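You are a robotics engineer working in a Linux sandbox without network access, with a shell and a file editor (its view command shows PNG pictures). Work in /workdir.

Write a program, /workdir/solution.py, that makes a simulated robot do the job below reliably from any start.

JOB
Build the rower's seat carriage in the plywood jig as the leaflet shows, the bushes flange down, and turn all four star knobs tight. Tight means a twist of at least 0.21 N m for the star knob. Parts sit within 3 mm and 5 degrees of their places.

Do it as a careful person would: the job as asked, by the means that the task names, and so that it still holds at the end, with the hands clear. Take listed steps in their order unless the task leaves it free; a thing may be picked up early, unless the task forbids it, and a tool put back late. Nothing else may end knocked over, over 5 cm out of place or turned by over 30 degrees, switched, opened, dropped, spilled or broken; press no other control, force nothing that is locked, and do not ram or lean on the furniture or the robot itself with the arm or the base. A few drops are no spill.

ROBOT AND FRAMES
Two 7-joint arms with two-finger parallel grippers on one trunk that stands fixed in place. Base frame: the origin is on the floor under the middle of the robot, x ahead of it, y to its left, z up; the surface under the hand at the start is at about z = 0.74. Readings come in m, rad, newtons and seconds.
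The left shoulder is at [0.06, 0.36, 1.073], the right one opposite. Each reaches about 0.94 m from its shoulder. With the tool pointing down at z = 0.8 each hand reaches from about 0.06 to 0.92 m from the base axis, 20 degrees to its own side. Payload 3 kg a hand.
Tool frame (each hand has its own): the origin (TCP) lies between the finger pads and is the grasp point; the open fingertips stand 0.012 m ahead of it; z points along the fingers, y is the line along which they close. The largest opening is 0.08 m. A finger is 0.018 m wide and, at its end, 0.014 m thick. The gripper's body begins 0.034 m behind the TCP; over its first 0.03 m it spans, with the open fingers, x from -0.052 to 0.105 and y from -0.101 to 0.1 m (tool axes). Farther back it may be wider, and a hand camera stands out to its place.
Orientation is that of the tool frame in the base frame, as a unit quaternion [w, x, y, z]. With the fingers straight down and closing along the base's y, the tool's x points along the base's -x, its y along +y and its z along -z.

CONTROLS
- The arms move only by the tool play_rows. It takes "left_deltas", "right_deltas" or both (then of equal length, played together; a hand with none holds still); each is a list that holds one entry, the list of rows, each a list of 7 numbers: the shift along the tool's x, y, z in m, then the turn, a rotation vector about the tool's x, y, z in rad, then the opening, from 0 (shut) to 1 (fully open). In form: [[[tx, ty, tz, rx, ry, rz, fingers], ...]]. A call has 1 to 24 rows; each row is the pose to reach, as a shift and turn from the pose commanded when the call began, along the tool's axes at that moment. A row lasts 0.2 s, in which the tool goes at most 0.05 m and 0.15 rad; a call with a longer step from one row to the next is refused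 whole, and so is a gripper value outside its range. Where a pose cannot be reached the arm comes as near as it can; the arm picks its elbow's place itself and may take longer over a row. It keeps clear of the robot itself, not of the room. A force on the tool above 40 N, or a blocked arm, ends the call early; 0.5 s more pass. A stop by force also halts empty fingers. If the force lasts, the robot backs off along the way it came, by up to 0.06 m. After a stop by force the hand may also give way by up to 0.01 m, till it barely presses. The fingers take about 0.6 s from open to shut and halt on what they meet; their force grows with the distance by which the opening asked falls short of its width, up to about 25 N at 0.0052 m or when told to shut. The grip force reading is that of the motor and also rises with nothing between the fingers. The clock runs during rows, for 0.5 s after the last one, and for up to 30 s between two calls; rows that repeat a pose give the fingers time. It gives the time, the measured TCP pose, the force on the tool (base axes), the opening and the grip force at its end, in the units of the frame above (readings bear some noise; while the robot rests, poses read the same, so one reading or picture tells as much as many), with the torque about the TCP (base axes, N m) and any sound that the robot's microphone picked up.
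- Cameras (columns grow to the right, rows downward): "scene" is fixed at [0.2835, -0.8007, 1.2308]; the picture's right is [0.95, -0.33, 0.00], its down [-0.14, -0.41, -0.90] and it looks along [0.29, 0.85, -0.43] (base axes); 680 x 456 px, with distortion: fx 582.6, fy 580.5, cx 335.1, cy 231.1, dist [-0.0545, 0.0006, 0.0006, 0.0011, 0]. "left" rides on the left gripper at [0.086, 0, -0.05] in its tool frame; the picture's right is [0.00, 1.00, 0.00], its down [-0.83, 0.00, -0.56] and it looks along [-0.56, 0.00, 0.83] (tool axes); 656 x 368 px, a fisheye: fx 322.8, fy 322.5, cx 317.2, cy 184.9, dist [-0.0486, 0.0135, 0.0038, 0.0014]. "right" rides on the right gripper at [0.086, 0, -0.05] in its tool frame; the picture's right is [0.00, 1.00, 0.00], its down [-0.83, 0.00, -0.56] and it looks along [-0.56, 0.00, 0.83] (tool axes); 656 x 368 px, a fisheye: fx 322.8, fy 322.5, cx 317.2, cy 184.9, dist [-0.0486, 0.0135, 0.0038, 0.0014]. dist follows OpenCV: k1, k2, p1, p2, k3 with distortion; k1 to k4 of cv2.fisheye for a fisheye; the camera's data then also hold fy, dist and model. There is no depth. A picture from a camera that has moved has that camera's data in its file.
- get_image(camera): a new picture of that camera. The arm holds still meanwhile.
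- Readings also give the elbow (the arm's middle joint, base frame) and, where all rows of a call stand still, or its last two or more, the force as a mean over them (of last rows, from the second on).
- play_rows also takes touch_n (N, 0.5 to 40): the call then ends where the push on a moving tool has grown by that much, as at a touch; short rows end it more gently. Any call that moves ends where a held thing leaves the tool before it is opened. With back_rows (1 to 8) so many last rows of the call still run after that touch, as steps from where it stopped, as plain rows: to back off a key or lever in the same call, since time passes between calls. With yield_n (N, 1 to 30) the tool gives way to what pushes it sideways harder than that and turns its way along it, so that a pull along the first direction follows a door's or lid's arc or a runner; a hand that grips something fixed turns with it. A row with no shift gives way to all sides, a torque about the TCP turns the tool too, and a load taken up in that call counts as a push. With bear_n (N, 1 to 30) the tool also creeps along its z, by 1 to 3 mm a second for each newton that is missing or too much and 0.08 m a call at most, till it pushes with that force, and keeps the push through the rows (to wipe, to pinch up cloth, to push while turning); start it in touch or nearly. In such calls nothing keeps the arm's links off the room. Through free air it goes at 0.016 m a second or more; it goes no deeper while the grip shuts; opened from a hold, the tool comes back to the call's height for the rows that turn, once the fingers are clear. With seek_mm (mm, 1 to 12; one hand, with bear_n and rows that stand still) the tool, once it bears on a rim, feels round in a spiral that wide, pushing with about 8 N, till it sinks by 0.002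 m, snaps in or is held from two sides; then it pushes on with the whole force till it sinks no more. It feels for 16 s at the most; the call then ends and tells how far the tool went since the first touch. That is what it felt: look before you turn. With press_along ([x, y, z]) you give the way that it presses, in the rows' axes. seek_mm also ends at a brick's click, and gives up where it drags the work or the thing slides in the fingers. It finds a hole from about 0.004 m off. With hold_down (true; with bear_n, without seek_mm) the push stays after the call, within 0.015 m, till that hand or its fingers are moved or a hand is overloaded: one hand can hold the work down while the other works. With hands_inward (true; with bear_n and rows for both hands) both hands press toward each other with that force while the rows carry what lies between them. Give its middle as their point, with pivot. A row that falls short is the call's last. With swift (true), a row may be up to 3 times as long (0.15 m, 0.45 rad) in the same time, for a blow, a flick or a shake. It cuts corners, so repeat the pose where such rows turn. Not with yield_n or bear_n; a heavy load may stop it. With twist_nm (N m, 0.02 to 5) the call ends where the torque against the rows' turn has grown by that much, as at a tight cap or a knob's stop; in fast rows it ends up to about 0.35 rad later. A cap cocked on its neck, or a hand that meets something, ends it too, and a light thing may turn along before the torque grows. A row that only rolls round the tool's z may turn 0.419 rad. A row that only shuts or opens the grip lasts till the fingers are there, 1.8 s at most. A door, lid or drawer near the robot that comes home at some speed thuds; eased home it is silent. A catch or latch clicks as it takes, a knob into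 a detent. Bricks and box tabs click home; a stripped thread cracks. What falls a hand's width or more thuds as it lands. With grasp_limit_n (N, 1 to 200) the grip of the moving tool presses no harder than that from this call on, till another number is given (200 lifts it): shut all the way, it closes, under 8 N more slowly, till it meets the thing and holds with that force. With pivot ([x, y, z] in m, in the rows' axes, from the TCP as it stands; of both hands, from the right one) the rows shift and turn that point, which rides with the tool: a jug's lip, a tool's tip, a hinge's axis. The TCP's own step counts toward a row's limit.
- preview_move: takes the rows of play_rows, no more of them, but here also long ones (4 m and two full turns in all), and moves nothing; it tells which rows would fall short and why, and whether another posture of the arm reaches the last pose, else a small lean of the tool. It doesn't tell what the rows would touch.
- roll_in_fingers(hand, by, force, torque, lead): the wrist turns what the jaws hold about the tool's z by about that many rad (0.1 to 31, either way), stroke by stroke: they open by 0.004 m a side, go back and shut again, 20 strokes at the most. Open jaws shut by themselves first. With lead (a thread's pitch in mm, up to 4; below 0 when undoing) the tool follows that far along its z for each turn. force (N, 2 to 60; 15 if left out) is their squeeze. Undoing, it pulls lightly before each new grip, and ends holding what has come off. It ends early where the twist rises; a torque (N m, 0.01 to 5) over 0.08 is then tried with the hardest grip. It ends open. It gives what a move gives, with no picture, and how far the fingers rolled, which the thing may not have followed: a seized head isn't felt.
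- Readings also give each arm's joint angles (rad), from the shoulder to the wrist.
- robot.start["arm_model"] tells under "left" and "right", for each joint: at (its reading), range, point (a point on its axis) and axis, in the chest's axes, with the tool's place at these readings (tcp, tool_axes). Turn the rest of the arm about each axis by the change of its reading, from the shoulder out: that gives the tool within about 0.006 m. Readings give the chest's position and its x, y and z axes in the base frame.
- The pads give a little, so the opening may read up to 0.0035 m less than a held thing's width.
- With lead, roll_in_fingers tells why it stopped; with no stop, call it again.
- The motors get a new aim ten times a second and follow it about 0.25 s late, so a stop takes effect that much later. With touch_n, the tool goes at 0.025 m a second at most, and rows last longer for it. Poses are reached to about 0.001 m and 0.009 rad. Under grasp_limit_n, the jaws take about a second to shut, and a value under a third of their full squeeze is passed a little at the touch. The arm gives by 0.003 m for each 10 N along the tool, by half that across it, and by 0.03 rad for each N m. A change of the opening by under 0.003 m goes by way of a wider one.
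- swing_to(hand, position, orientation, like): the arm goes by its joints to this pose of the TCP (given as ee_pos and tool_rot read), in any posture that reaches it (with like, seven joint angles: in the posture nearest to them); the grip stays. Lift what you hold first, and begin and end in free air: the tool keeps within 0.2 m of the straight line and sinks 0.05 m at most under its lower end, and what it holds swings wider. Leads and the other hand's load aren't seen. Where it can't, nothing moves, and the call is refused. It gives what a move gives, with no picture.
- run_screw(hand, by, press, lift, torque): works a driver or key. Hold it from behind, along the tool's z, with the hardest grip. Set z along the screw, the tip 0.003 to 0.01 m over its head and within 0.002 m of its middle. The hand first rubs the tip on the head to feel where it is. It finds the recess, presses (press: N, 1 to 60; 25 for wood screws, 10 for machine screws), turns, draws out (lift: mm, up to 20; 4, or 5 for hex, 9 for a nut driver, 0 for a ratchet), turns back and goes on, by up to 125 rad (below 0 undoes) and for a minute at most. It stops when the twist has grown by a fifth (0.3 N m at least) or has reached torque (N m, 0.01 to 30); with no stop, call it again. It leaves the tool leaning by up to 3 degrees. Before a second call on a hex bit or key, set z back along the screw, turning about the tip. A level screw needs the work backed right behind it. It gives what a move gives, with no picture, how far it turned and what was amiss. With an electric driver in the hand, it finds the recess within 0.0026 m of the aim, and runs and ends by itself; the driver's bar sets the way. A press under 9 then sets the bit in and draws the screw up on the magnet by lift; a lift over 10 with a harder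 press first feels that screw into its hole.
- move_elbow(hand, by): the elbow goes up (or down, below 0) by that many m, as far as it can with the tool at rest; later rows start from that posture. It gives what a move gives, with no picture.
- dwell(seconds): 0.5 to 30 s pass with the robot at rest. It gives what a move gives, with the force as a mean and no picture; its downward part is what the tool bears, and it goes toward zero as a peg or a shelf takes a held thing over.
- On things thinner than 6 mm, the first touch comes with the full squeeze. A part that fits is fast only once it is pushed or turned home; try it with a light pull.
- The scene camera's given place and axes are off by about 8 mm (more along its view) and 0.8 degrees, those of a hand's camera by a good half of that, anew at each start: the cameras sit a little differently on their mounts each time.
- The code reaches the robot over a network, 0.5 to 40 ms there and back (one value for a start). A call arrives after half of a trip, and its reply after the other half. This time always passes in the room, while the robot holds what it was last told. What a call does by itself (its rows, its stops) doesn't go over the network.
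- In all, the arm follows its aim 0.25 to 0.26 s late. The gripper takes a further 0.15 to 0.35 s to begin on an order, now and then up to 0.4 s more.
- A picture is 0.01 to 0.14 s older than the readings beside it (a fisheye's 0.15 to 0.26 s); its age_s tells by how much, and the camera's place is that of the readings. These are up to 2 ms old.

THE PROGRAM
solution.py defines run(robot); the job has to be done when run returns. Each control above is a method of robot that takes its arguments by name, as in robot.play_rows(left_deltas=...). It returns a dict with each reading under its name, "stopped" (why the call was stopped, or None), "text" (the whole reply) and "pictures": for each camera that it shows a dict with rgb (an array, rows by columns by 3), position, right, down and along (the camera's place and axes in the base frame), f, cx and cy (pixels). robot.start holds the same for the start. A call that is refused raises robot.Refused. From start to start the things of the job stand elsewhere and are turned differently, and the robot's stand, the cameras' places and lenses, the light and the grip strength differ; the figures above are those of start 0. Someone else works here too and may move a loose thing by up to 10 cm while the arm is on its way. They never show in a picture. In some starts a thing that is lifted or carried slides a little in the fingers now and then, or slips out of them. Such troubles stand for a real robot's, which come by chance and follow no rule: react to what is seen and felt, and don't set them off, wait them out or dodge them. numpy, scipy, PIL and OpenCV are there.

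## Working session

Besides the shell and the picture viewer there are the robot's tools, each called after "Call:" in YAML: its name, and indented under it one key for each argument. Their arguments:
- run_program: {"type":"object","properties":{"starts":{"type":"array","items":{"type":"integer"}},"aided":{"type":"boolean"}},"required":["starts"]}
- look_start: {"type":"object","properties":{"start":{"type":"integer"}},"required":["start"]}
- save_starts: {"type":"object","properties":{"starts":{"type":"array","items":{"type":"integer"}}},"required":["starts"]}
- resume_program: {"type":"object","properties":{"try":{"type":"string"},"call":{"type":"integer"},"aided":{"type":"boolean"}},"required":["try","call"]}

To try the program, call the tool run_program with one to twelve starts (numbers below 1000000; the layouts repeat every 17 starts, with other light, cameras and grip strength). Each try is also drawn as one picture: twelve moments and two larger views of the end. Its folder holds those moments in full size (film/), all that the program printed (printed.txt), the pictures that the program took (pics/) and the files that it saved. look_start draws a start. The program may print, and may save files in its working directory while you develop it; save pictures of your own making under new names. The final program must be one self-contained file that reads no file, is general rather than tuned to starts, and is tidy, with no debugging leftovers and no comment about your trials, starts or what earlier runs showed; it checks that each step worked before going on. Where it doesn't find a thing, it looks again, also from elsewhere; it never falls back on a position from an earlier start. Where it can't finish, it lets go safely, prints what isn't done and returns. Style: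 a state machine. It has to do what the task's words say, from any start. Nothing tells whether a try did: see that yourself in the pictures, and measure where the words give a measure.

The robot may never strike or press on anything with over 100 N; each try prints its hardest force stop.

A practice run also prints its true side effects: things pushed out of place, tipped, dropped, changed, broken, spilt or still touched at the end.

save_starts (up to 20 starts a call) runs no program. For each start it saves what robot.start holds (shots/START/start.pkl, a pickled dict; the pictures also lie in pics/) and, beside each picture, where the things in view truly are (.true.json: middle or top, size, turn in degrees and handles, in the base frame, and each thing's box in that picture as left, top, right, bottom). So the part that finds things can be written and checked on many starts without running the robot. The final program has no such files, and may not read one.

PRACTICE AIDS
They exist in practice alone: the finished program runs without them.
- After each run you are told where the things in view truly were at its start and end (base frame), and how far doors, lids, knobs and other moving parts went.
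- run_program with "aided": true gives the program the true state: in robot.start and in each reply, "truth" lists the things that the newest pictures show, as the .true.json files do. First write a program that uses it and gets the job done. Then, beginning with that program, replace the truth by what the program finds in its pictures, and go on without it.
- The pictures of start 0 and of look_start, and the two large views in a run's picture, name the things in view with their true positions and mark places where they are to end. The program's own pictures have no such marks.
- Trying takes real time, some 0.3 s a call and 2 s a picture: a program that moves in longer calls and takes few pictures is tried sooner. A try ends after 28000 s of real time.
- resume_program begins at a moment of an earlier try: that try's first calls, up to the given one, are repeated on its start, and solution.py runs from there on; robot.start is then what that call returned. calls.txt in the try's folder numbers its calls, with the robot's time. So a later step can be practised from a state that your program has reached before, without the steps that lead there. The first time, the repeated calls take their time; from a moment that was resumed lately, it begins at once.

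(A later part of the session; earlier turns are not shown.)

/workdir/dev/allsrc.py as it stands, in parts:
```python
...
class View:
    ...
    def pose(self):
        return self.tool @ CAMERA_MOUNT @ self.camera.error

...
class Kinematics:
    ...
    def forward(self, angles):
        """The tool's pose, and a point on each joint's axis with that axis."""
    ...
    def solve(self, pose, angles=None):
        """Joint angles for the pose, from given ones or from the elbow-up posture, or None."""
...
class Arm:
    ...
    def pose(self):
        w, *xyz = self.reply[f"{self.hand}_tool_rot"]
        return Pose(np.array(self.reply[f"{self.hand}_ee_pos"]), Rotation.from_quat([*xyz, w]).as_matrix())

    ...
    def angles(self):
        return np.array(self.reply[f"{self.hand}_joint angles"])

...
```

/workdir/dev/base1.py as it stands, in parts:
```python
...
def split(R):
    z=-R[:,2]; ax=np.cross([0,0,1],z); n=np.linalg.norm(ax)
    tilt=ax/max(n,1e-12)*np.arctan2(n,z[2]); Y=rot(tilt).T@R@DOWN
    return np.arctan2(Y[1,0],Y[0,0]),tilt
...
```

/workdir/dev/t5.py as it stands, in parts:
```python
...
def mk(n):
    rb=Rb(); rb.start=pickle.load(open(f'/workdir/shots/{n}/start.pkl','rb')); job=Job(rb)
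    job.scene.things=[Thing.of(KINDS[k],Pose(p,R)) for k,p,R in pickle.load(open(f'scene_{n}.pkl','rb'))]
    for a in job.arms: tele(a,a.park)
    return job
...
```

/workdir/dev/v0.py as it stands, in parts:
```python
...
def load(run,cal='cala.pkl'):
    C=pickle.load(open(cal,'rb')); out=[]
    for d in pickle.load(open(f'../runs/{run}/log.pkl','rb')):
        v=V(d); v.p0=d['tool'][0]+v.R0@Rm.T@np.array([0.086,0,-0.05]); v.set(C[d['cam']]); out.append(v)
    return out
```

```bash
cd /workdir/dev; cat > a2.py <<'E'
from t5 import *
for run in sys.argv[1:]:
    C=pickle.load(open(f'/workdir/runs/{run}/calls.pkl','rb')); job=mk(int(run.split('start')[1]))
    worst=[]
    for i,c in enumerate(C[:716 if run.endswith('16') else 660]):
        if 'text' not in c: print(i,'refused',c['stack']); continue
        if c['name']=='play_rows':
            h='left' if 'left_deltas' in c['args'] else 'right'; a=job.arms[h=='right']; a.reply=c
            q=a.kinematics.solve(a.pose)
            el=a.kinematics.forward(q)[1][3] if q is not None else np.zeros(3)
            worst.append((np.linalg.norm(el-c[h+'_elbow']),i,h,a.pose.p,a.angles.round(2),None if q is None else q.round(2)))
            extra=[l for l in c['text'].split('\n') if not l.startswith(('clock','left_','right_','chest','stops so'))]
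            if extra and ('seek' in c['stack'] or 'mount' not in c['stack'] and 'set_down' not in c['stack']): print(i,c['stack'][1:4],[e[:170] for e in extra])
    print(np.percentile([w[0] for w in worst],[50,75,90,99]))
    last=-99
    for w in sorted([w for w in worst if w[0]>0.13],key=lambda w:w[1]):
        if w[1]>last+25: print(*w); last=w[1]
E
python3 a2.py 012_start16 012_start2 | cut -c1-260 | head -50
```

```text
0 ['play', 'move', 'find_jig'] ["right joints allow a turn about the tool's z of: [2.967, -4.538]"]
1 ['play', 'move', 'find_jig'] ["left joints allow a turn about the tool's z of: [4.538, -2.967]"]
2 ['play', 'move', 'travel'] ["left joints allow a turn about the tool's z of: [4.712, -1.571]"]
5 ['play', 'move', 'travel'] ["left joints allow a turn about the tool's z of: [4.538, -1.571]"]
8 ['play', 'move', 'travel'] ["left joints allow a turn about the tool's z of: [4.712, -1.571]"]
11 ['play', 'move', 'travel'] ["left joints allow a turn about the tool's z of: [4.887, -1.396]"]
14 ['play', 'move', 'travel'] ["left joints allow a turn about the tool's z of: [5.061, -1.92]"]
17 ['play', 'move', 'travel'] ["left joints allow a turn about the tool's z of: [5.585, -0.873]"]
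20 ['play', 'move', 'travel'] ["left joints allow a turn about the tool's z of: [3.84, -2.443]"]
23 ['play', 'move', 'travel'] ["left joints allow a turn about the tool's z of: [2.967, -3.491]"]
26 ['play', 'move', 'travel'] ["left joints allow a turn about the tool's z of: [3.316, -2.967]"]
29 ['play', 'move', 'travel'] ["left joints allow a turn about the tool's z of: [2.443, -4.189]"]
32 ['play', 'move', 'travel'] ["left joints allow a turn about the tool's z of: [1.745, -5.061]"]
35 ['play', 'move', 'travel'] ["left joints allow a turn about the tool's z of: [4.538, -3.142]"]
36 ['play', 'move', 'travel'] ["left joints allow a turn about the tool's z of: [4.538, -2.967]"]
37 ['play', 'move', 'travel'] ["right joints allow a turn about the tool's z of: [1.745, -4.363]"]
40 ['play', 'move', 'travel'] ["right joints allow a turn about the tool's z of: [1.745, -4.712]"]
43 ['play', 'move', 'travel'] ["right joints allow a turn about the tool's z of: [1.92, -4.712]"]
46 ['play', 'move', 'travel'] ["right joints allow a turn about the tool's z of: [2.094, -4.887]"]
49 ['play', 'move', 'travel'] ["right joints allow a turn about the tool's z of: [1.047, -5.411]"]
52 ['play', 'move', 'travel'] ["right joints allow a turn about the tool's z of: [2.793, -3.84]"]
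55 ['play', 'move', 'travel'] ["right joints allow a turn about the tool's z of: [3.665, -2.967]"]
58 ['play', 'move', 'travel'] ["right joints allow a turn about the tool's z of: [3.142, -3.142]"]
61 ['play', 'move', 'travel'] ["right joints allow a turn about the tool's z of: [4.363, -2.269]"]
64 ['play', 'move', 'travel'] ["right joints allow a turn about the tool's z of: [5.236, -1.745]"]
67 ['play', 'move', 'travel'] ["right joints allow a turn about the tool's z of: [2.269, -3.84]"]
68 ['play', 'move', 'travel'] ["right joints allow a turn about the tool's z of: [1.92, -4.189]"]
71 ['play', 'move', 'travel'] ["right joints allow a turn about the tool's z of: [1.745, -4.014]"]
74 ['play', 'move', 'travel'] ["right joints allow a turn about the tool's z of: [1.745, -4.189]"]
77 ['play', 'move', 'travel'] ["right joints allow a turn about the tool's z of: [2.094, -4.712]"]
80 ['play', 'move', 'travel'] ["right joints allow a turn about the tool's z of: [1.92, -3.665]"]
83 ['play', 'move', 'travel'] ["right joints allow a turn about the tool's z of: [2.269, -3.84]"]
86 ['play', 'move', 'travel'] ["right joints allow a turn about the tool's z of: [2.443, -3.665]"]
89 ['play', 'move', 'travel'] ["right joints allow a turn about the tool's z of: [2.269, -3.316]"]
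92 ['play', 'move', 'travel'] ["right joints allow a turn about the tool's z of: [2.443, -4.189]"]
95 ['play', 'move', 'travel'] ["right joints allow a turn about the tool's z of: [2.967, -4.538]"]
96 ['play', 'move', 'travel'] ["left joints allow a turn about the tool's z of: [4.189, -1.571]"]
99 ['play', 'move', 'travel'] ["left joints allow a turn about the tool's z of: [4.887, -1.396]"]
102 ['play', 'move', 'travel'] ["left joints allow a turn about the tool's z of: [4.189, -2.094]"]
105 ['play', 'move', 'travel'] ["left joints allow a turn about the tool's z of: [4.014, -2.618]"]
108 ['play', 'move', 'travel'] ["left joints allow a turn about the tool's z of: [4.538, -1.745]"]
111 ['play', 'move', 'travel'] ["left joints allow a turn about the tool's z of: [4.189, -1.745]"]
114 ['play', 'move', 'travel'] ["left joints allow a turn about the tool's z of: [4.014, -2.094]"]
117 ['play', 'move', 'travel'] ["left joints allow a turn about the tool's z of: [3.665, -1.92]"]
120 ['play', 'move', 'travel'] ["left joints allow a turn about the tool's z of: [3.665, -3.142]"]
123 ['play', 'move', 'travel'] ["left joints allow a turn about the tool's z of: [3.665, -2.443]"]
126 ['play', 'move', 'travel'] ["left joints allow a turn about the tool's z of: [4.538, -1.92]"]
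129 ['play', 'open_to', 'grasp'] ["left joints allow a turn about the tool's z of: [4.538, -1.92]"]
130 ['play', 'move', 'grasp'] ["left joints allow a turn about the tool's z of: [4.538, -2.618]"]
131 ['play', 'feel', 'grasp'] ["left joints allow a turn about the tool's z of: [4.538, -2.793]"]Traceback (most recent call last):
  File "/workdir/dev/a2.py", line 13, in <module>
    if extra and ('seek' in c['stack'] or 'mount' not in c['stack'] and 'set_down' not in c['stack']): print(i,c['stack'][1:4],[e[:170] for e in extra])
                                                                                                       ~~~~~^^^^^^^^^^^^^^^^^^^^^^^^^^^^^^^^^^^^^^^^^^^^
BrokenPipeError: [Errno 32] Broken pipe
```

```bash
cd /workdir; ls; wc -l src/*.py dev/*.py; cat dev/build.py dev/trace.py
```

```text
dev
pics
runs
shots
show.py
solution.py
src
start0
    26 src/m0_head.py
   209 src/m1_geometry.py
   238 src/m2_things.py
   230 src/m3_vision.py
   151 src/m4_scene.py
   170 src/m5_arm.py
   243 src/m6_plan.py
   294 src/m7_job.py
    14 dev/a1.py
    17 dev/a2.py
  1577 dev/allsrc.py
    46 dev/ba0.py
    48 dev/ba1.py
    52 dev/ba2.py
    36 dev/base0.py
    78 dev/base1.py
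     5 dev/build.py
    41 dev/collect.py
    11 dev/mont.py
     1 dev/quick.py
    20 dev/t1.py
    11 dev/t2.py
    15 dev/t3.py
     8 dev/t4.py
    46 dev/t5.py
    17 dev/t6.py
    25 dev/t7.py
     9 dev/t8.py
    38 dev/trace.py
    53 dev/util.py
    35 dev/v0.py
    17 dev/x_prev.py
  3781 total
import sys,glob
def build(files,out):
    open(out,'w').write('\n\n'.join(open(f).read() for f in files))
if __name__=='__main__':
    build(sys.argv[2:],sys.argv[1])
import time,pickle,inspect
np.set_printoptions(precision=4,suppress=True,linewidth=200)
_T0=time.time(); _LOG=[]; _STATE={}; _CALLS=[]
QUICK=False
def TRACE(*a):
    def f(x):
        if isinstance(x,np.ndarray): return str(np.round(x,1 if np.abs(x).max()>3 else 3))
        if isinstance(x,float): return f'{x:.4g}'
        if isinstance(x,tuple): return '('+' '.join(map(f,x))+')'
        return str(x)
    print(f'[{time.time()-_T0:4.0f} v{len(_LOG)} c{len(_CALLS)}]',*map(f,a),flush=True)
class _Robot:
    def __init__(self,r): self.r=r; self.start=r.start; self.Refused=r.Refused
    def __getattr__(self,name):
        def call(**k):
            if QUICK and name=='roll_in_fingers': k['by']=5
            rec=dict(name=name,args=k,stack=[f.function for f in inspect.stack(0)[1:7]]); _CALLS.append(rec)
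            r=getattr(self.r,name)(**k)
            rec.update({a:b for a,b in r.items() if a not in('pictures','arm_model')})
            if QUICK and name=='roll_in_fingers': r['text']+=' twist'
            if QUICK and 'twist_nm' in k: r['stopped']='quick'
            return r
        return call
def _look2(self):
    self.rest()
    r=self.robot.get_image(camera=self.hand); d=dict(r['pictures'][self.hand]); p=self.pose
    d.update(name=inspect.stack(0)[1].function,stack=[f.function for f in inspect.stack(0)[1:5]],cam=self.hand,tool=(p.p,p.R),opening=self.opening,truth=r.get('truth'),err=(self.camera.error.p,self.camera.error.R),
             load=(self.load.kind.name,self.load.pose.p,self.load.pose.R) if self.load else None,q=self.angles,call=len(_CALLS),
             things=[(t.kind.name,t.pose.p,t.pose.R,t.mounted,t.score) for t in _STATE['job'].scene.things])
    _LOG.append(d)
    return View(r['pictures'][self.hand],self.camera,p.p,self.opening)
Arm.look=_look2
def run(robot):
    job=_STATE['job']=Job(_Robot(robot))
    try: job.run()
    finally:
        TRACE('end',job.arm.reply['clock'],'troubles',job.troubles,'picks',job.picks)
        pickle.dump(_LOG,open('log.pkl','wb')); pickle.dump(_CALLS,open('calls.pkl','wb'))
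```

```bash
cd /workdir; cat src/m0_head.py src/m1*.py src/m2*.py
```

```text
"""Builds the rower's seat carriage in its jig.

The hand cameras are calibrated on the jig, and every thing on the table is found by matching
the edges of its model in several pictures. A state machine then takes the parts in the
leaflet's order: it picks each one, sets it up again first if it lies badly, mounts it and
checks the result. Lengths are in metres and angles in radians, in the robot's base frame.
"""
from dataclasses import dataclass, field
from functools import cached_property, lru_cache
from itertools import chain, islice, product

import cv2
import numpy as np
from scipy.spatial.transform import Rotation

TABLE_Z = 0.74
WIDEST = 0.08
HANDS = ("left", "right")
SIDE = {"left": 1, "right": -1}
X, Y, Z = np.eye(3)
FULL, HALF, QUARTER = 2 * np.pi, np.pi, np.pi / 2
DOWN = np.diag([-1.0, 1.0, -1.0])


class Trouble(Exception):
    """A step did not work; the state machine decides how to go on."""
# ---------------------------------------------------------------------------------------------
# Geometry

def turn(vector):
    """The rotation matrix of a rotation vector."""
    return cv2.Rodrigues(np.asarray(vector, float))[0]


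def turn_vector(matrix):
    return Rotation.from_matrix(matrix).as_rotvec()


def unit(vectors):
    return vectors / (np.linalg.norm(vectors, axis=-1, keepdims=True) + 1e-12)


def wrap(angle, middle=0.0):
    return (angle - middle + np.pi) % (2 * np.pi) - np.pi + middle


def swing(a, b):
    """The shortest rotation vector that takes the direction a to b."""
    axis = np.cross(a, b)
    return unit(axis) * np.arctan2(np.linalg.norm(axis), np.dot(a, b))


def angle_between(a, b):
    return np.arccos(np.clip(np.dot(a, b), -1, 1))


@dataclass(frozen=True, eq=False)
class Pose:
    p: np.ndarray
    R: np.ndarray = field(default_factory=lambda: np.eye(3))

    def __matmul__(self, other):
        return Pose(self.apply(other.p), self.R @ other.R)

    def inverse(self):
        return Pose(-self.R.T @ self.p, self.R.T)

    def apply(self, points):
        return points @ self.R.T + self.p

    def local(self, points):
        return (points - self.p) @ self.R

    def moved(self, shift):
        return Pose(self.p + shift, self.R)

    def turned(self, vector, about):
        rotation = turn(vector)
        return Pose(about + rotation @ (self.p - about), rotation @ self.R)

    def backed(self, distance):
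        """The pose drawn back along its own z."""
        return self.moved(-distance * self.R[:, 2])


def tool_down(yaw=0.0, pitch=0.0):
    """A tool orientation with the fingers down; a positive pitch raises the camera's side."""
    return turn(yaw * Z) @ turn(pitch * Y) @ DOWN


def circle(radius, x=0.0, y=0.0, corners=40):
    angles = np.arange(corners) * 2 * np.pi / corners
    return np.column_stack([x + radius * np.cos(angles), y + radius * np.sin(angles)])


def rectangle(x0, x1, y0, y1):
    return np.array([[x0, y0], [x1, y0], [x1, y1], [x0, y1]])


def rounded(outline, radius):
    """A convex outline with its corners rounded."""
    points = []
    for before, corner, after in zip(np.roll(outline, 1, 0), outline, np.roll(outline, -1, 0)):
        a, b = unit(before - corner), unit(after - corner)
        half = angle_between(a, b) / 2
        centre = corner + unit(a + b) * radius / np.sin(half)
        angles = np.arctan2(a[0], -a[1]) + np.linspace(0, np.pi - 2 * half, 5)
        points += list(centre + radius * np.column_stack([np.cos(angles), np.sin(angles)]))
    return np.array(points)


def walk(outline, spacing):
    """Evenly spread points on an anticlockwise outline, with their outward normals."""
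    sides = np.roll(outline, -1, 0) - outline
    lengths = np.linalg.norm(sides, axis=1)
    ends = np.cumsum(lengths)
    count = max(10, int(ends[-1] / spacing))
    way = (np.arange(count) + 0.5) * ends[-1] / count
    side = np.searchsorted(ends, way)
    along = unit(sides)[side]
    points = outline[side] + along * (way - ends[side] + lengths[side])[:, None]
    return np.pad(points, ((0, 0), (0, 1))), np.cross(np.pad(along, ((0, 0), (0, 1))), Z)


class Solid:
    """A prism along z over an outline, with bevelled rims and through holes if given.

    Its edges are rows of point, tangent, the normals of the two faces that meet there, and the
    weight that the edge has when both faces are in view. Distances and shadows use its hull.
    """

    def __init__(self, outline, z0, z1, bevel=0.0, holes=(), spacing=0.003):
        self.z0, self.z1 = z0, z1
        hull = cv2.convexHull(outline.astype(np.float32))[:, 0].astype(float)
        sides = unit(np.roll(hull, -1, 0) - hull)
        self.normals = sides[::1 + len(hull) // 21, ::-1] * [1, -1]
        self.offsets = (hull @ self.normals.T).max(0)
        self.corners = np.array([[*point, z] for point in outline[::1 + len(outline) // 21]
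                                 for z in (z0, z1)])
        rows = []
        points, out = walk(outline, spacing)
        for z, up in ((z0, -Z), (z1, Z)):
            along = np.cross(Z, out)
            if bevel:
                slope = unit(out + up)
                rows.append((points + z * Z - bevel * out, along, up, slope, 0.5))
                rows.append((points + z * Z - bevel * up, along, slope, out, 0.0))
            else:
                rows.append((points + z * Z, along, up, out, 0.5))
            for hole in holes:
                rim, across = walk(hole, min(spacing, 0.003))
                rows.append((rim + z * Z, np.cross(Z, across), up, up, 1.0))
        faces = np.cross(np.pad(unit(np.roll(outline, -1, 0) - outline), ((0, 0), (0, 1))), Z)
        before = np.roll(faces, 1, 0)
        sharp = 0.5 * ((faces * before).sum(1, keepdims=True) < 0.5)
        count = int((z1 - z0) / spacing)
        for z in z0 + (np.arange(count) + 0.5) * (z1 - z0) / max(count, 1):
            rows.append((np.pad(outline, ((0, 0), (0, 1))) + z * Z, Z, before, faces, sharp))
        self.edges = np.vstack([
            np.hstack([np.broadcast_to(part, (len(row[0]), 3 if i < 4 else 1))
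                       for i, part in enumerate(row)]) for row in rows])

    def distance(self, points):
        side = (points[:, :2] @ self.normals.T - self.offsets).max(1)
        end = np.maximum(self.z0 - points[:, 2], points[:, 2] - self.z1)
        return (np.hypot(np.maximum(side, 0), np.maximum(end, 0))
                + np.minimum(np.maximum(side, end), 0))

    def hides(self, points, eye, shrink):
        """Which of the points the solid, made smaller all round, hides from the eye."""
        rays = eye - points
        slope = np.hstack([rays[:, :2] @ self.normals.T, rays[:, 2:], -rays[:, 2:]]) + 1e-12
        room = np.hstack([self.offsets - points[:, :2] @ self.normals.T,
                          self.z1 - points[:, 2:], points[:, 2:] - self.z0]) - shrink
        way = room / slope
        enter = np.where(slope < 0, way, 0).max(1, initial=0)
        return enter < np.where(slope > 0, way, 1).min(1, initial=1)


class Shape:
    """A rigid body made of solids."""

    def __init__(self, *solids, marks=()):
        self.solids = solids
        self.corners = np.vstack([solid.corners for solid in solids])
        self.middle = (self.corners.min(0) + self.corners.max(0)) / 2
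        self.radius = np.linalg.norm(self.corners - self.middle, axis=1).max()
        self.edges = np.vstack([solid.edges for solid in solids] + list(marks))
        cells = np.unique(np.round(self.edges[:, :3] / 0.005), axis=0, return_index=True)[1]
        cores = [solid.corners.mean(0) for solid in solids]
        self.points = np.vstack([self.corners, self.edges[cells, :3], cores])

    def distance(self, points):
        return np.min([solid.distance(points) for solid in self.solids], axis=0)

    def hides(self, points, eye, shrink):
        return np.any([solid.hides(points, eye, shrink) for solid in self.solids], axis=0)

    def edges_seen(self, eye):
        """Points, tangents and weights of the edges that show from the eye."""
        rays = eye - self.edges[:, :3]
        first = np.einsum("ij,ij->i", rays, self.edges[:, 6:9]) > 0
        second = np.einsum("ij,ij->i", rays, self.edges[:, 9:12]) > 0
        weights = (first != second) + (first & second) * self.edges[:, 12]
        shown = np.flatnonzero(weights)
        if len(self.solids) > 1:
            shown = shown[~self.hides(self.edges[shown, :3], eye, 0.0006)]
        return self.edges[shown, :3], self.edges[shown, 3:6], weights[shown]


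@dataclass(eq=False)
class Body:
    """A shape at a pose."""
    shape: Shape
    pose: Pose

    @property
    def middle(self):
        return self.pose.apply(self.shape.middle)

    def distance(self, points):
        return self.shape.distance(self.pose.local(points))

    def gap(self, other, enough=0.03):
        """The distance to another body; beyond what is enough, just that."""
        gap = enough
        for a, b in ((self, other), (other, self)):
            if b.distance(a.middle[None])[0] > a.shape.radius + enough:
                return enough
        for a, b in ((self, other), (other, self)):
            points = a.pose.apply(a.shape.points)
            points = points[np.linalg.norm(points - b.middle, axis=1) < b.shape.radius + enough]
            if len(points):
                gap = min(gap, b.distance(points).min())
        return gap
# ---------------------------------------------------------------------------------------------
# The things of the job. A frame's origin is in the middle of the underside, with z up; the
# plates' x points to their wide side.

PLATE_OUTLINE = rounded(np.array([[-0.06, -0.07], [0.008, -0.105], [0.06, -0.105], [0.06, 0.105],
                                  [0.008, 0.105], [-0.06, 0.07]]), 0.006)
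WIDE_STUDS = ((0.028, 0.075), (0.028, -0.075))
NARROW_STUDS = ((-0.038, 0.048), (-0.038, -0.048))
STUDS = WIDE_STUDS + NARROW_STUDS
DOWELS = ((0.044, 0.026), (0.044, -0.026))
PLATE_TOP, STUD_TOP, DOWEL_TOP = 0.022, 0.0855, 0.037
BUSH_HEIGHT, FLANGE, COVER_THICKNESS = 0.052, 0.002, 0.004
THREAD_PITCH = 0.00125


def star():
    angles = np.arange(48) * np.pi / 24
    radii = 0.0144 + 0.0016 * np.cos(6 * angles)
    return np.column_stack([radii * np.cos(angles), radii * np.sin(angles)])


def jig_shape():
    stops = [(0.061, 0.077, 0.056, 0.095), (-0.077, -0.061, 0.025, 0.062),
             (0.014, 0.052, 0.106, 0.122)]
    screws = [circle(0.004, 0.0007 + 0.072 * a, 0.116 * b) for a, b in product((-1, 1), repeat=2)]
    return Shape(
        Solid(rectangle(-0.083, 0.084, -0.127, 0.127), 0, 0.012, holes=screws, spacing=0.007),
        Solid(PLATE_OUTLINE, 0.012, PLATE_TOP, spacing=0.005),
        *[Solid(rectangle(x0, x1, *sorted((side * y0, side * y1))), 0.012, PLATE_TOP, spacing=0.008)
          for x0, x1, y0, y1 in stops for side in (-1, 1)],
        *[Solid(circle(0.004, *at, corners=16), PLATE_TOP, STUD_TOP, spacing=0.007) for at in STUDS],
        *[Solid(circle(0.003, *at, corners=8), PLATE_TOP, DOWEL_TOP, spacing=0.02) for at in DOWELS])


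LEAFLET_FACE = Pose(np.array([-0.089, 0, 0]), np.array([[0, 0.505, -0.863], [0, 0.863, 0.505], [1, 0, 0]]))


def on_leaflet(*points):
    return LEAFLET_FACE.apply(np.pad(points, ((0, 0), (0, 1)), constant_values=0.001))


def leaflet_shape():
    """The leaflet on its stand, with two of the outlines that are printed on it."""
    marks = []
    for outline in (rectangle(0, 0.205, 0.007, 0.096),
                    np.array([[0.062, 0.012], [0.145, 0.012], [0.164, 0.05], [0.164, 0.081],
                              [0.042, 0.081], [0.042, 0.05]])):
        points, out = walk(outline, 0.006)
        marks.append(np.hstack([LEAFLET_FACE.apply(points), np.cross(Z, out) @ LEAFLET_FACE.R.T,
                                np.tile(np.r_[LEAFLET_FACE.R[:, 2], LEAFLET_FACE.R[:, 2], 1], (len(out), 1))]))
    return Shape(Solid(np.array([[-0.089, 0], [0.104, 0], [0.066, 0.265]]), -0.214, 0.214, spacing=0.012),
                 marks=marks)


@lru_cache(maxsize=None)
def hand_shape(opening_mm):
    """Fingers, gripper body and camera in the tool's frame."""
    half = opening_mm / 2000
    fingers = [Solid(rectangle(-width, width, *sorted((side * half, side * (half + depth)))), z0, z1)
               for side in (-1, 1)
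               for width, depth, z0, z1 in ((0.009, 0.015, -0.006, 0.012), (0.011, 0.026, -0.036, -0.006))]
    return Shape(*fingers,
                 Solid(rectangle(-0.052, 0.04, -0.101, 0.101), -0.11, -0.034, spacing=0.008),
                 Solid(rectangle(0.04, 0.105, -0.02, 0.02), -0.10, -0.034, spacing=0.006))


@dataclass(frozen=True)
class Rest:
    """A way to lie on a level surface: a turn from upright, and the yaw after which it repeats."""
    tip: tuple
    period: float


@dataclass(frozen=True, eq=False)
class Hold:
    """A place for the fingers: the tool's pose on the part, and the part's width there."""
    tool: Pose
    width: float
    mounts: bool


@dataclass(frozen=True, eq=False)
class Kind:
    """A sort of thing: its shape, the paints at some of its points and the ways it can lie.

    A part also has the turns that leave it as it is, its holds, and the directions that may
    point up when it is put down, the best first.
    """
    name: str
    count: int
    shape: Shape
    swatch: np.ndarray
    paints: np.ndarray
    rests: tuple
    symmetries: tuple = ()
    holds: tuple = ()
    stands: tuple = (Z,)

    @property
    def large(self):
        return self.shape.radius > 0.045

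    def resting(self, rest, yaw, spot):
        """The pose in a rest, with the swatch's first point over a spot on the support."""
        R = turn(yaw * Z) @ turn(rest.tip)
        offset = -(R @ self.swatch[0])
        offset[2] = -(self.shape.corners @ R[2]).min()
        return Pose(spot + offset, R)


RED, BLUE, BLACK, WOOD, PALE, GREY, NEAR_EDGE, BARE = 1 << np.arange(8)


def swatch(*patches):
    """Points and paints from patches, each a paint and its points."""
    return (np.vstack([points for _, points in patches]),
            np.concatenate([np.full(len(points), paint) for paint, points in patches]))


def grid(half_x, half_y, z):
    return np.array([[a * half_x, b * half_y, z] for a, b in product((0, -1, 1), repeat=2)])


def on_axis(*heights):
    return np.outer(heights, Z)


def upright(period):
    return Rest((0, 0, 0), period)


def spins(count, height=None):
    """Equal turns about z; with a height, also each of them with the part upside down."""
    turns = [Pose(np.zeros(3), turn(FULL * i / count * Z)) for i in range(count)]
    return tuple(turns + ([Pose(height * Z, turn(HALF * Y)) @ spin for spin in turns] if height else []))


def hold(point, width, yaw=0.0, roll=0.0, mounts=False):
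    return Hold(Pose(np.array(point), turn(roll * X) @ tool_down(yaw)), width, mounts)


def roller(name, radius, *patches):
    return Kind(name, 2, Shape(Solid(circle(radius), 0, 0.0488, bevel=0.0012, holes=[circle(0.0075)])),
                *swatch(*patches), (upright(0), Rest((0, QUARTER, 0), FULL)),
                spins(24, 0.0488), (hold((0, 0, 0.037), 2 * radius, mounts=True),))


JIG = Kind("jig", 1, jig_shape(),
           *swatch((BLACK, grid(0.045, 0.06, PLATE_TOP)), (WOOD, grid(0.072, 0.11, 0.012)[[4, 5, 7, 8]])),
           (upright(FULL),))
LEAFLET = Kind("leaflet", 1, leaflet_shape(),
               *swatch((RED, on_leaflet((-0.095, 0.026), (-0.138, 0.038))),
                       (BLACK, on_leaflet((0.103, 0.048), (0.059, 0.063), (0.075, 0.024))),
                       (PALE, on_leaflet((-0.02, 0.03), (0.02, 0.03)))),
               (Rest((QUARTER, 0, 0), FULL),))
PEG_BOARD = Kind("peg board", 1,
                 Shape(Solid(rectangle(-0.06, 0.06, -0.125, 0.125), 0, 0.009, spacing=0.008),
                       *[Solid(circle(0.004, 0.0333, y, 8), 0.009, 0.024, spacing=0.005)
                         for y in (-0.09, -0.03, 0.03, 0.09)]),
                 *swatch((WOOD, grid(0.052, 0.117, 0.009))), (upright(FULL),))
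PLATE_REST = Kind("plate rest", 1,
                  Shape(Solid(rectangle(-0.04, 0.04, -0.026, 0.026), 0, 0.004, spacing=0.005),
                        *[Solid(rectangle(-0.05, 0.05, y, y + 0.01), 0, 0.012, spacing=0.005)
                          for y in (-0.036, 0.026)]),
                  *swatch((WOOD, grid(0.035, 0.03, 0.008))), (upright(HALF),))
BUSH = Kind("bush", 4,
            Shape(Solid(circle(0.007), 0, BUSH_HEIGHT, holes=[circle(0.0045)]), Solid(circle(0.011), 0, FLANGE)),
            *swatch((GREY | NEAR_EDGE, on_axis(0.044, 0.048, 0.038)), (NEAR_EDGE, on_axis(0.002))),
            (upright(0), Rest((0, QUARTER + 0.08, 0), FULL), Rest((0, HALF, 0), 0)),
            spins(24), (hold((0, 0, 0.04), 0.014, mounts=True), *[hold((0, 0, z), 0.014) for z in (0.046, 0.028, 0.015)]),
            (Z, unit(X - 0.08 * Z), unit(-X - 0.08 * Z)))
LARGE_ROLLER = roller("large roller", 0.022, (GREY | NEAR_EDGE, on_axis(0.04)), (PALE, on_axis(0.01, 0.02)))
SMALL_ROLLER = roller("small roller", 0.014, (RED, on_axis(0.025, 0.015, 0.005)))
BLOCK = Kind("seat block", 1,
             Shape(Solid(rectangle(-0.011, 0.011, -0.04, 0.04), 0, 0.051,
                         holes=[circle(0.0035, 0, y) for _, y in DOWELS], spacing=0.004)),
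             *swatch((BLUE, grid(0.005, 0.034, 0.025))),
             (upright(HALF), Rest((0, QUARTER, 0), HALF), Rest((QUARTER, 0, 0), HALF)),
             spins(2, 0.051),
             (hold((0, 0, 0.039), 0.022, QUARTER, mounts=True), hold((0, 0.026, 0.039), 0.022, QUARTER),
              hold((0, -0.026, 0.039), 0.022, QUARTER), hold((0, 0.026, 0.0255), 0.051, roll=-QUARTER)),
             (Z, Y, -Y))
COVER = Kind("cover plate", 1,
             Shape(Solid(PLATE_OUTLINE, 0, COVER_THICKNESS, holes=[circle(0.0047, *at) for at in STUDS],
                         spacing=0.007),
                   Solid(rounded(rectangle(-0.0065, 0.0115, -0.024, 0.024), 0.003), COVER_THICKNESS, 0.022,
                         spacing=0.004)),
             *swatch((BLACK | NEAR_EDGE, grid(0.004, 0.02, 0.02) + 0.0025 * X),
                     (GREY, grid(0.04, 0.06, COVER_THICKNESS)[1:])),
             (upright(FULL),), spins(1),
             (*[hold((0.0025, 0, 0.0185), 0.018, yaw, mounts=True) for yaw in (QUARTER, -QUARTER)],
              *[hold((0.0025, 0, 0.0215), 0.018, yaw) for yaw in (QUARTER, -QUARTER)],
              *[hold((0.0025, 0, 0.0215), 0.048, yaw) for yaw in (0, HALF)]))
KNOB = Kind("star knob", 4, Shape(Solid(star(), 0.01, 0.022), Solid(circle(0.009), 0, 0.01)),
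            *swatch((BLACK, grid(0.007, 0.007, 0.019))),
            (upright(FULL / 6), Rest((0.6, 0, 0), FULL), Rest((1.1, 0, 0), FULL), Rest((QUARTER, 0, 0), FULL),
             Rest((HALF, 0, 0), FULL / 6)),
            spins(6),
            (hold((0, 0, 0.018), 0.0285, mounts=True), *[hold((0, 0, 0.017), 0.031, FULL * i / 24) for i in (1, 2, 3)]))
FIXTURES = (JIG, LEAFLET, PEG_BOARD, PLATE_REST)
PARTS = (COVER, BLOCK, SMALL_ROLLER, LARGE_ROLLER, KNOB, BUSH)
ROUND = (SMALL_ROLLER, LARGE_ROLLER, BUSH)


@dataclass(eq=False)
class Thing(Body):
    """A thing on the table, as last seen."""
    kind: Kind = None
    score: float = 0.0
    mounted: bool = False

    @classmethod
    def of(cls, kind, pose):
        return cls(kind.shape, pose, kind)

    @property
    def anchor(self):
        return self.pose.apply(self.kind.swatch[0])


@dataclass(eq=False)
class Slot:
    """A part's place on the jig, and how far above it the part first meets a stud or dowel."""
    kind: Kind
    place: np.ndarray
    entry: float
    filled: bool = False


def leaflet_steps():
    """The slots, step by step in the leaflet's order."""
    steps = ((BUSH, STUDS, PLATE_TOP, STUD_TOP),
             (LARGE_ROLLER, WIDE_STUDS, PLATE_TOP + FLANGE, STUD_TOP),
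             (SMALL_ROLLER, NARROW_STUDS, PLATE_TOP + FLANGE, STUD_TOP),
             (BLOCK, [np.mean(DOWELS, axis=0)], PLATE_TOP, DOWEL_TOP),
             (COVER, [(0, 0)], PLATE_TOP + BUSH_HEIGHT, STUD_TOP),
             (KNOB, STUDS, PLATE_TOP + BUSH_HEIGHT + COVER_THICKNESS, STUD_TOP))
    return [Slot(kind, np.array([*at, seat]), top - seat) for kind, places, seat, top in steps for at in places]
```

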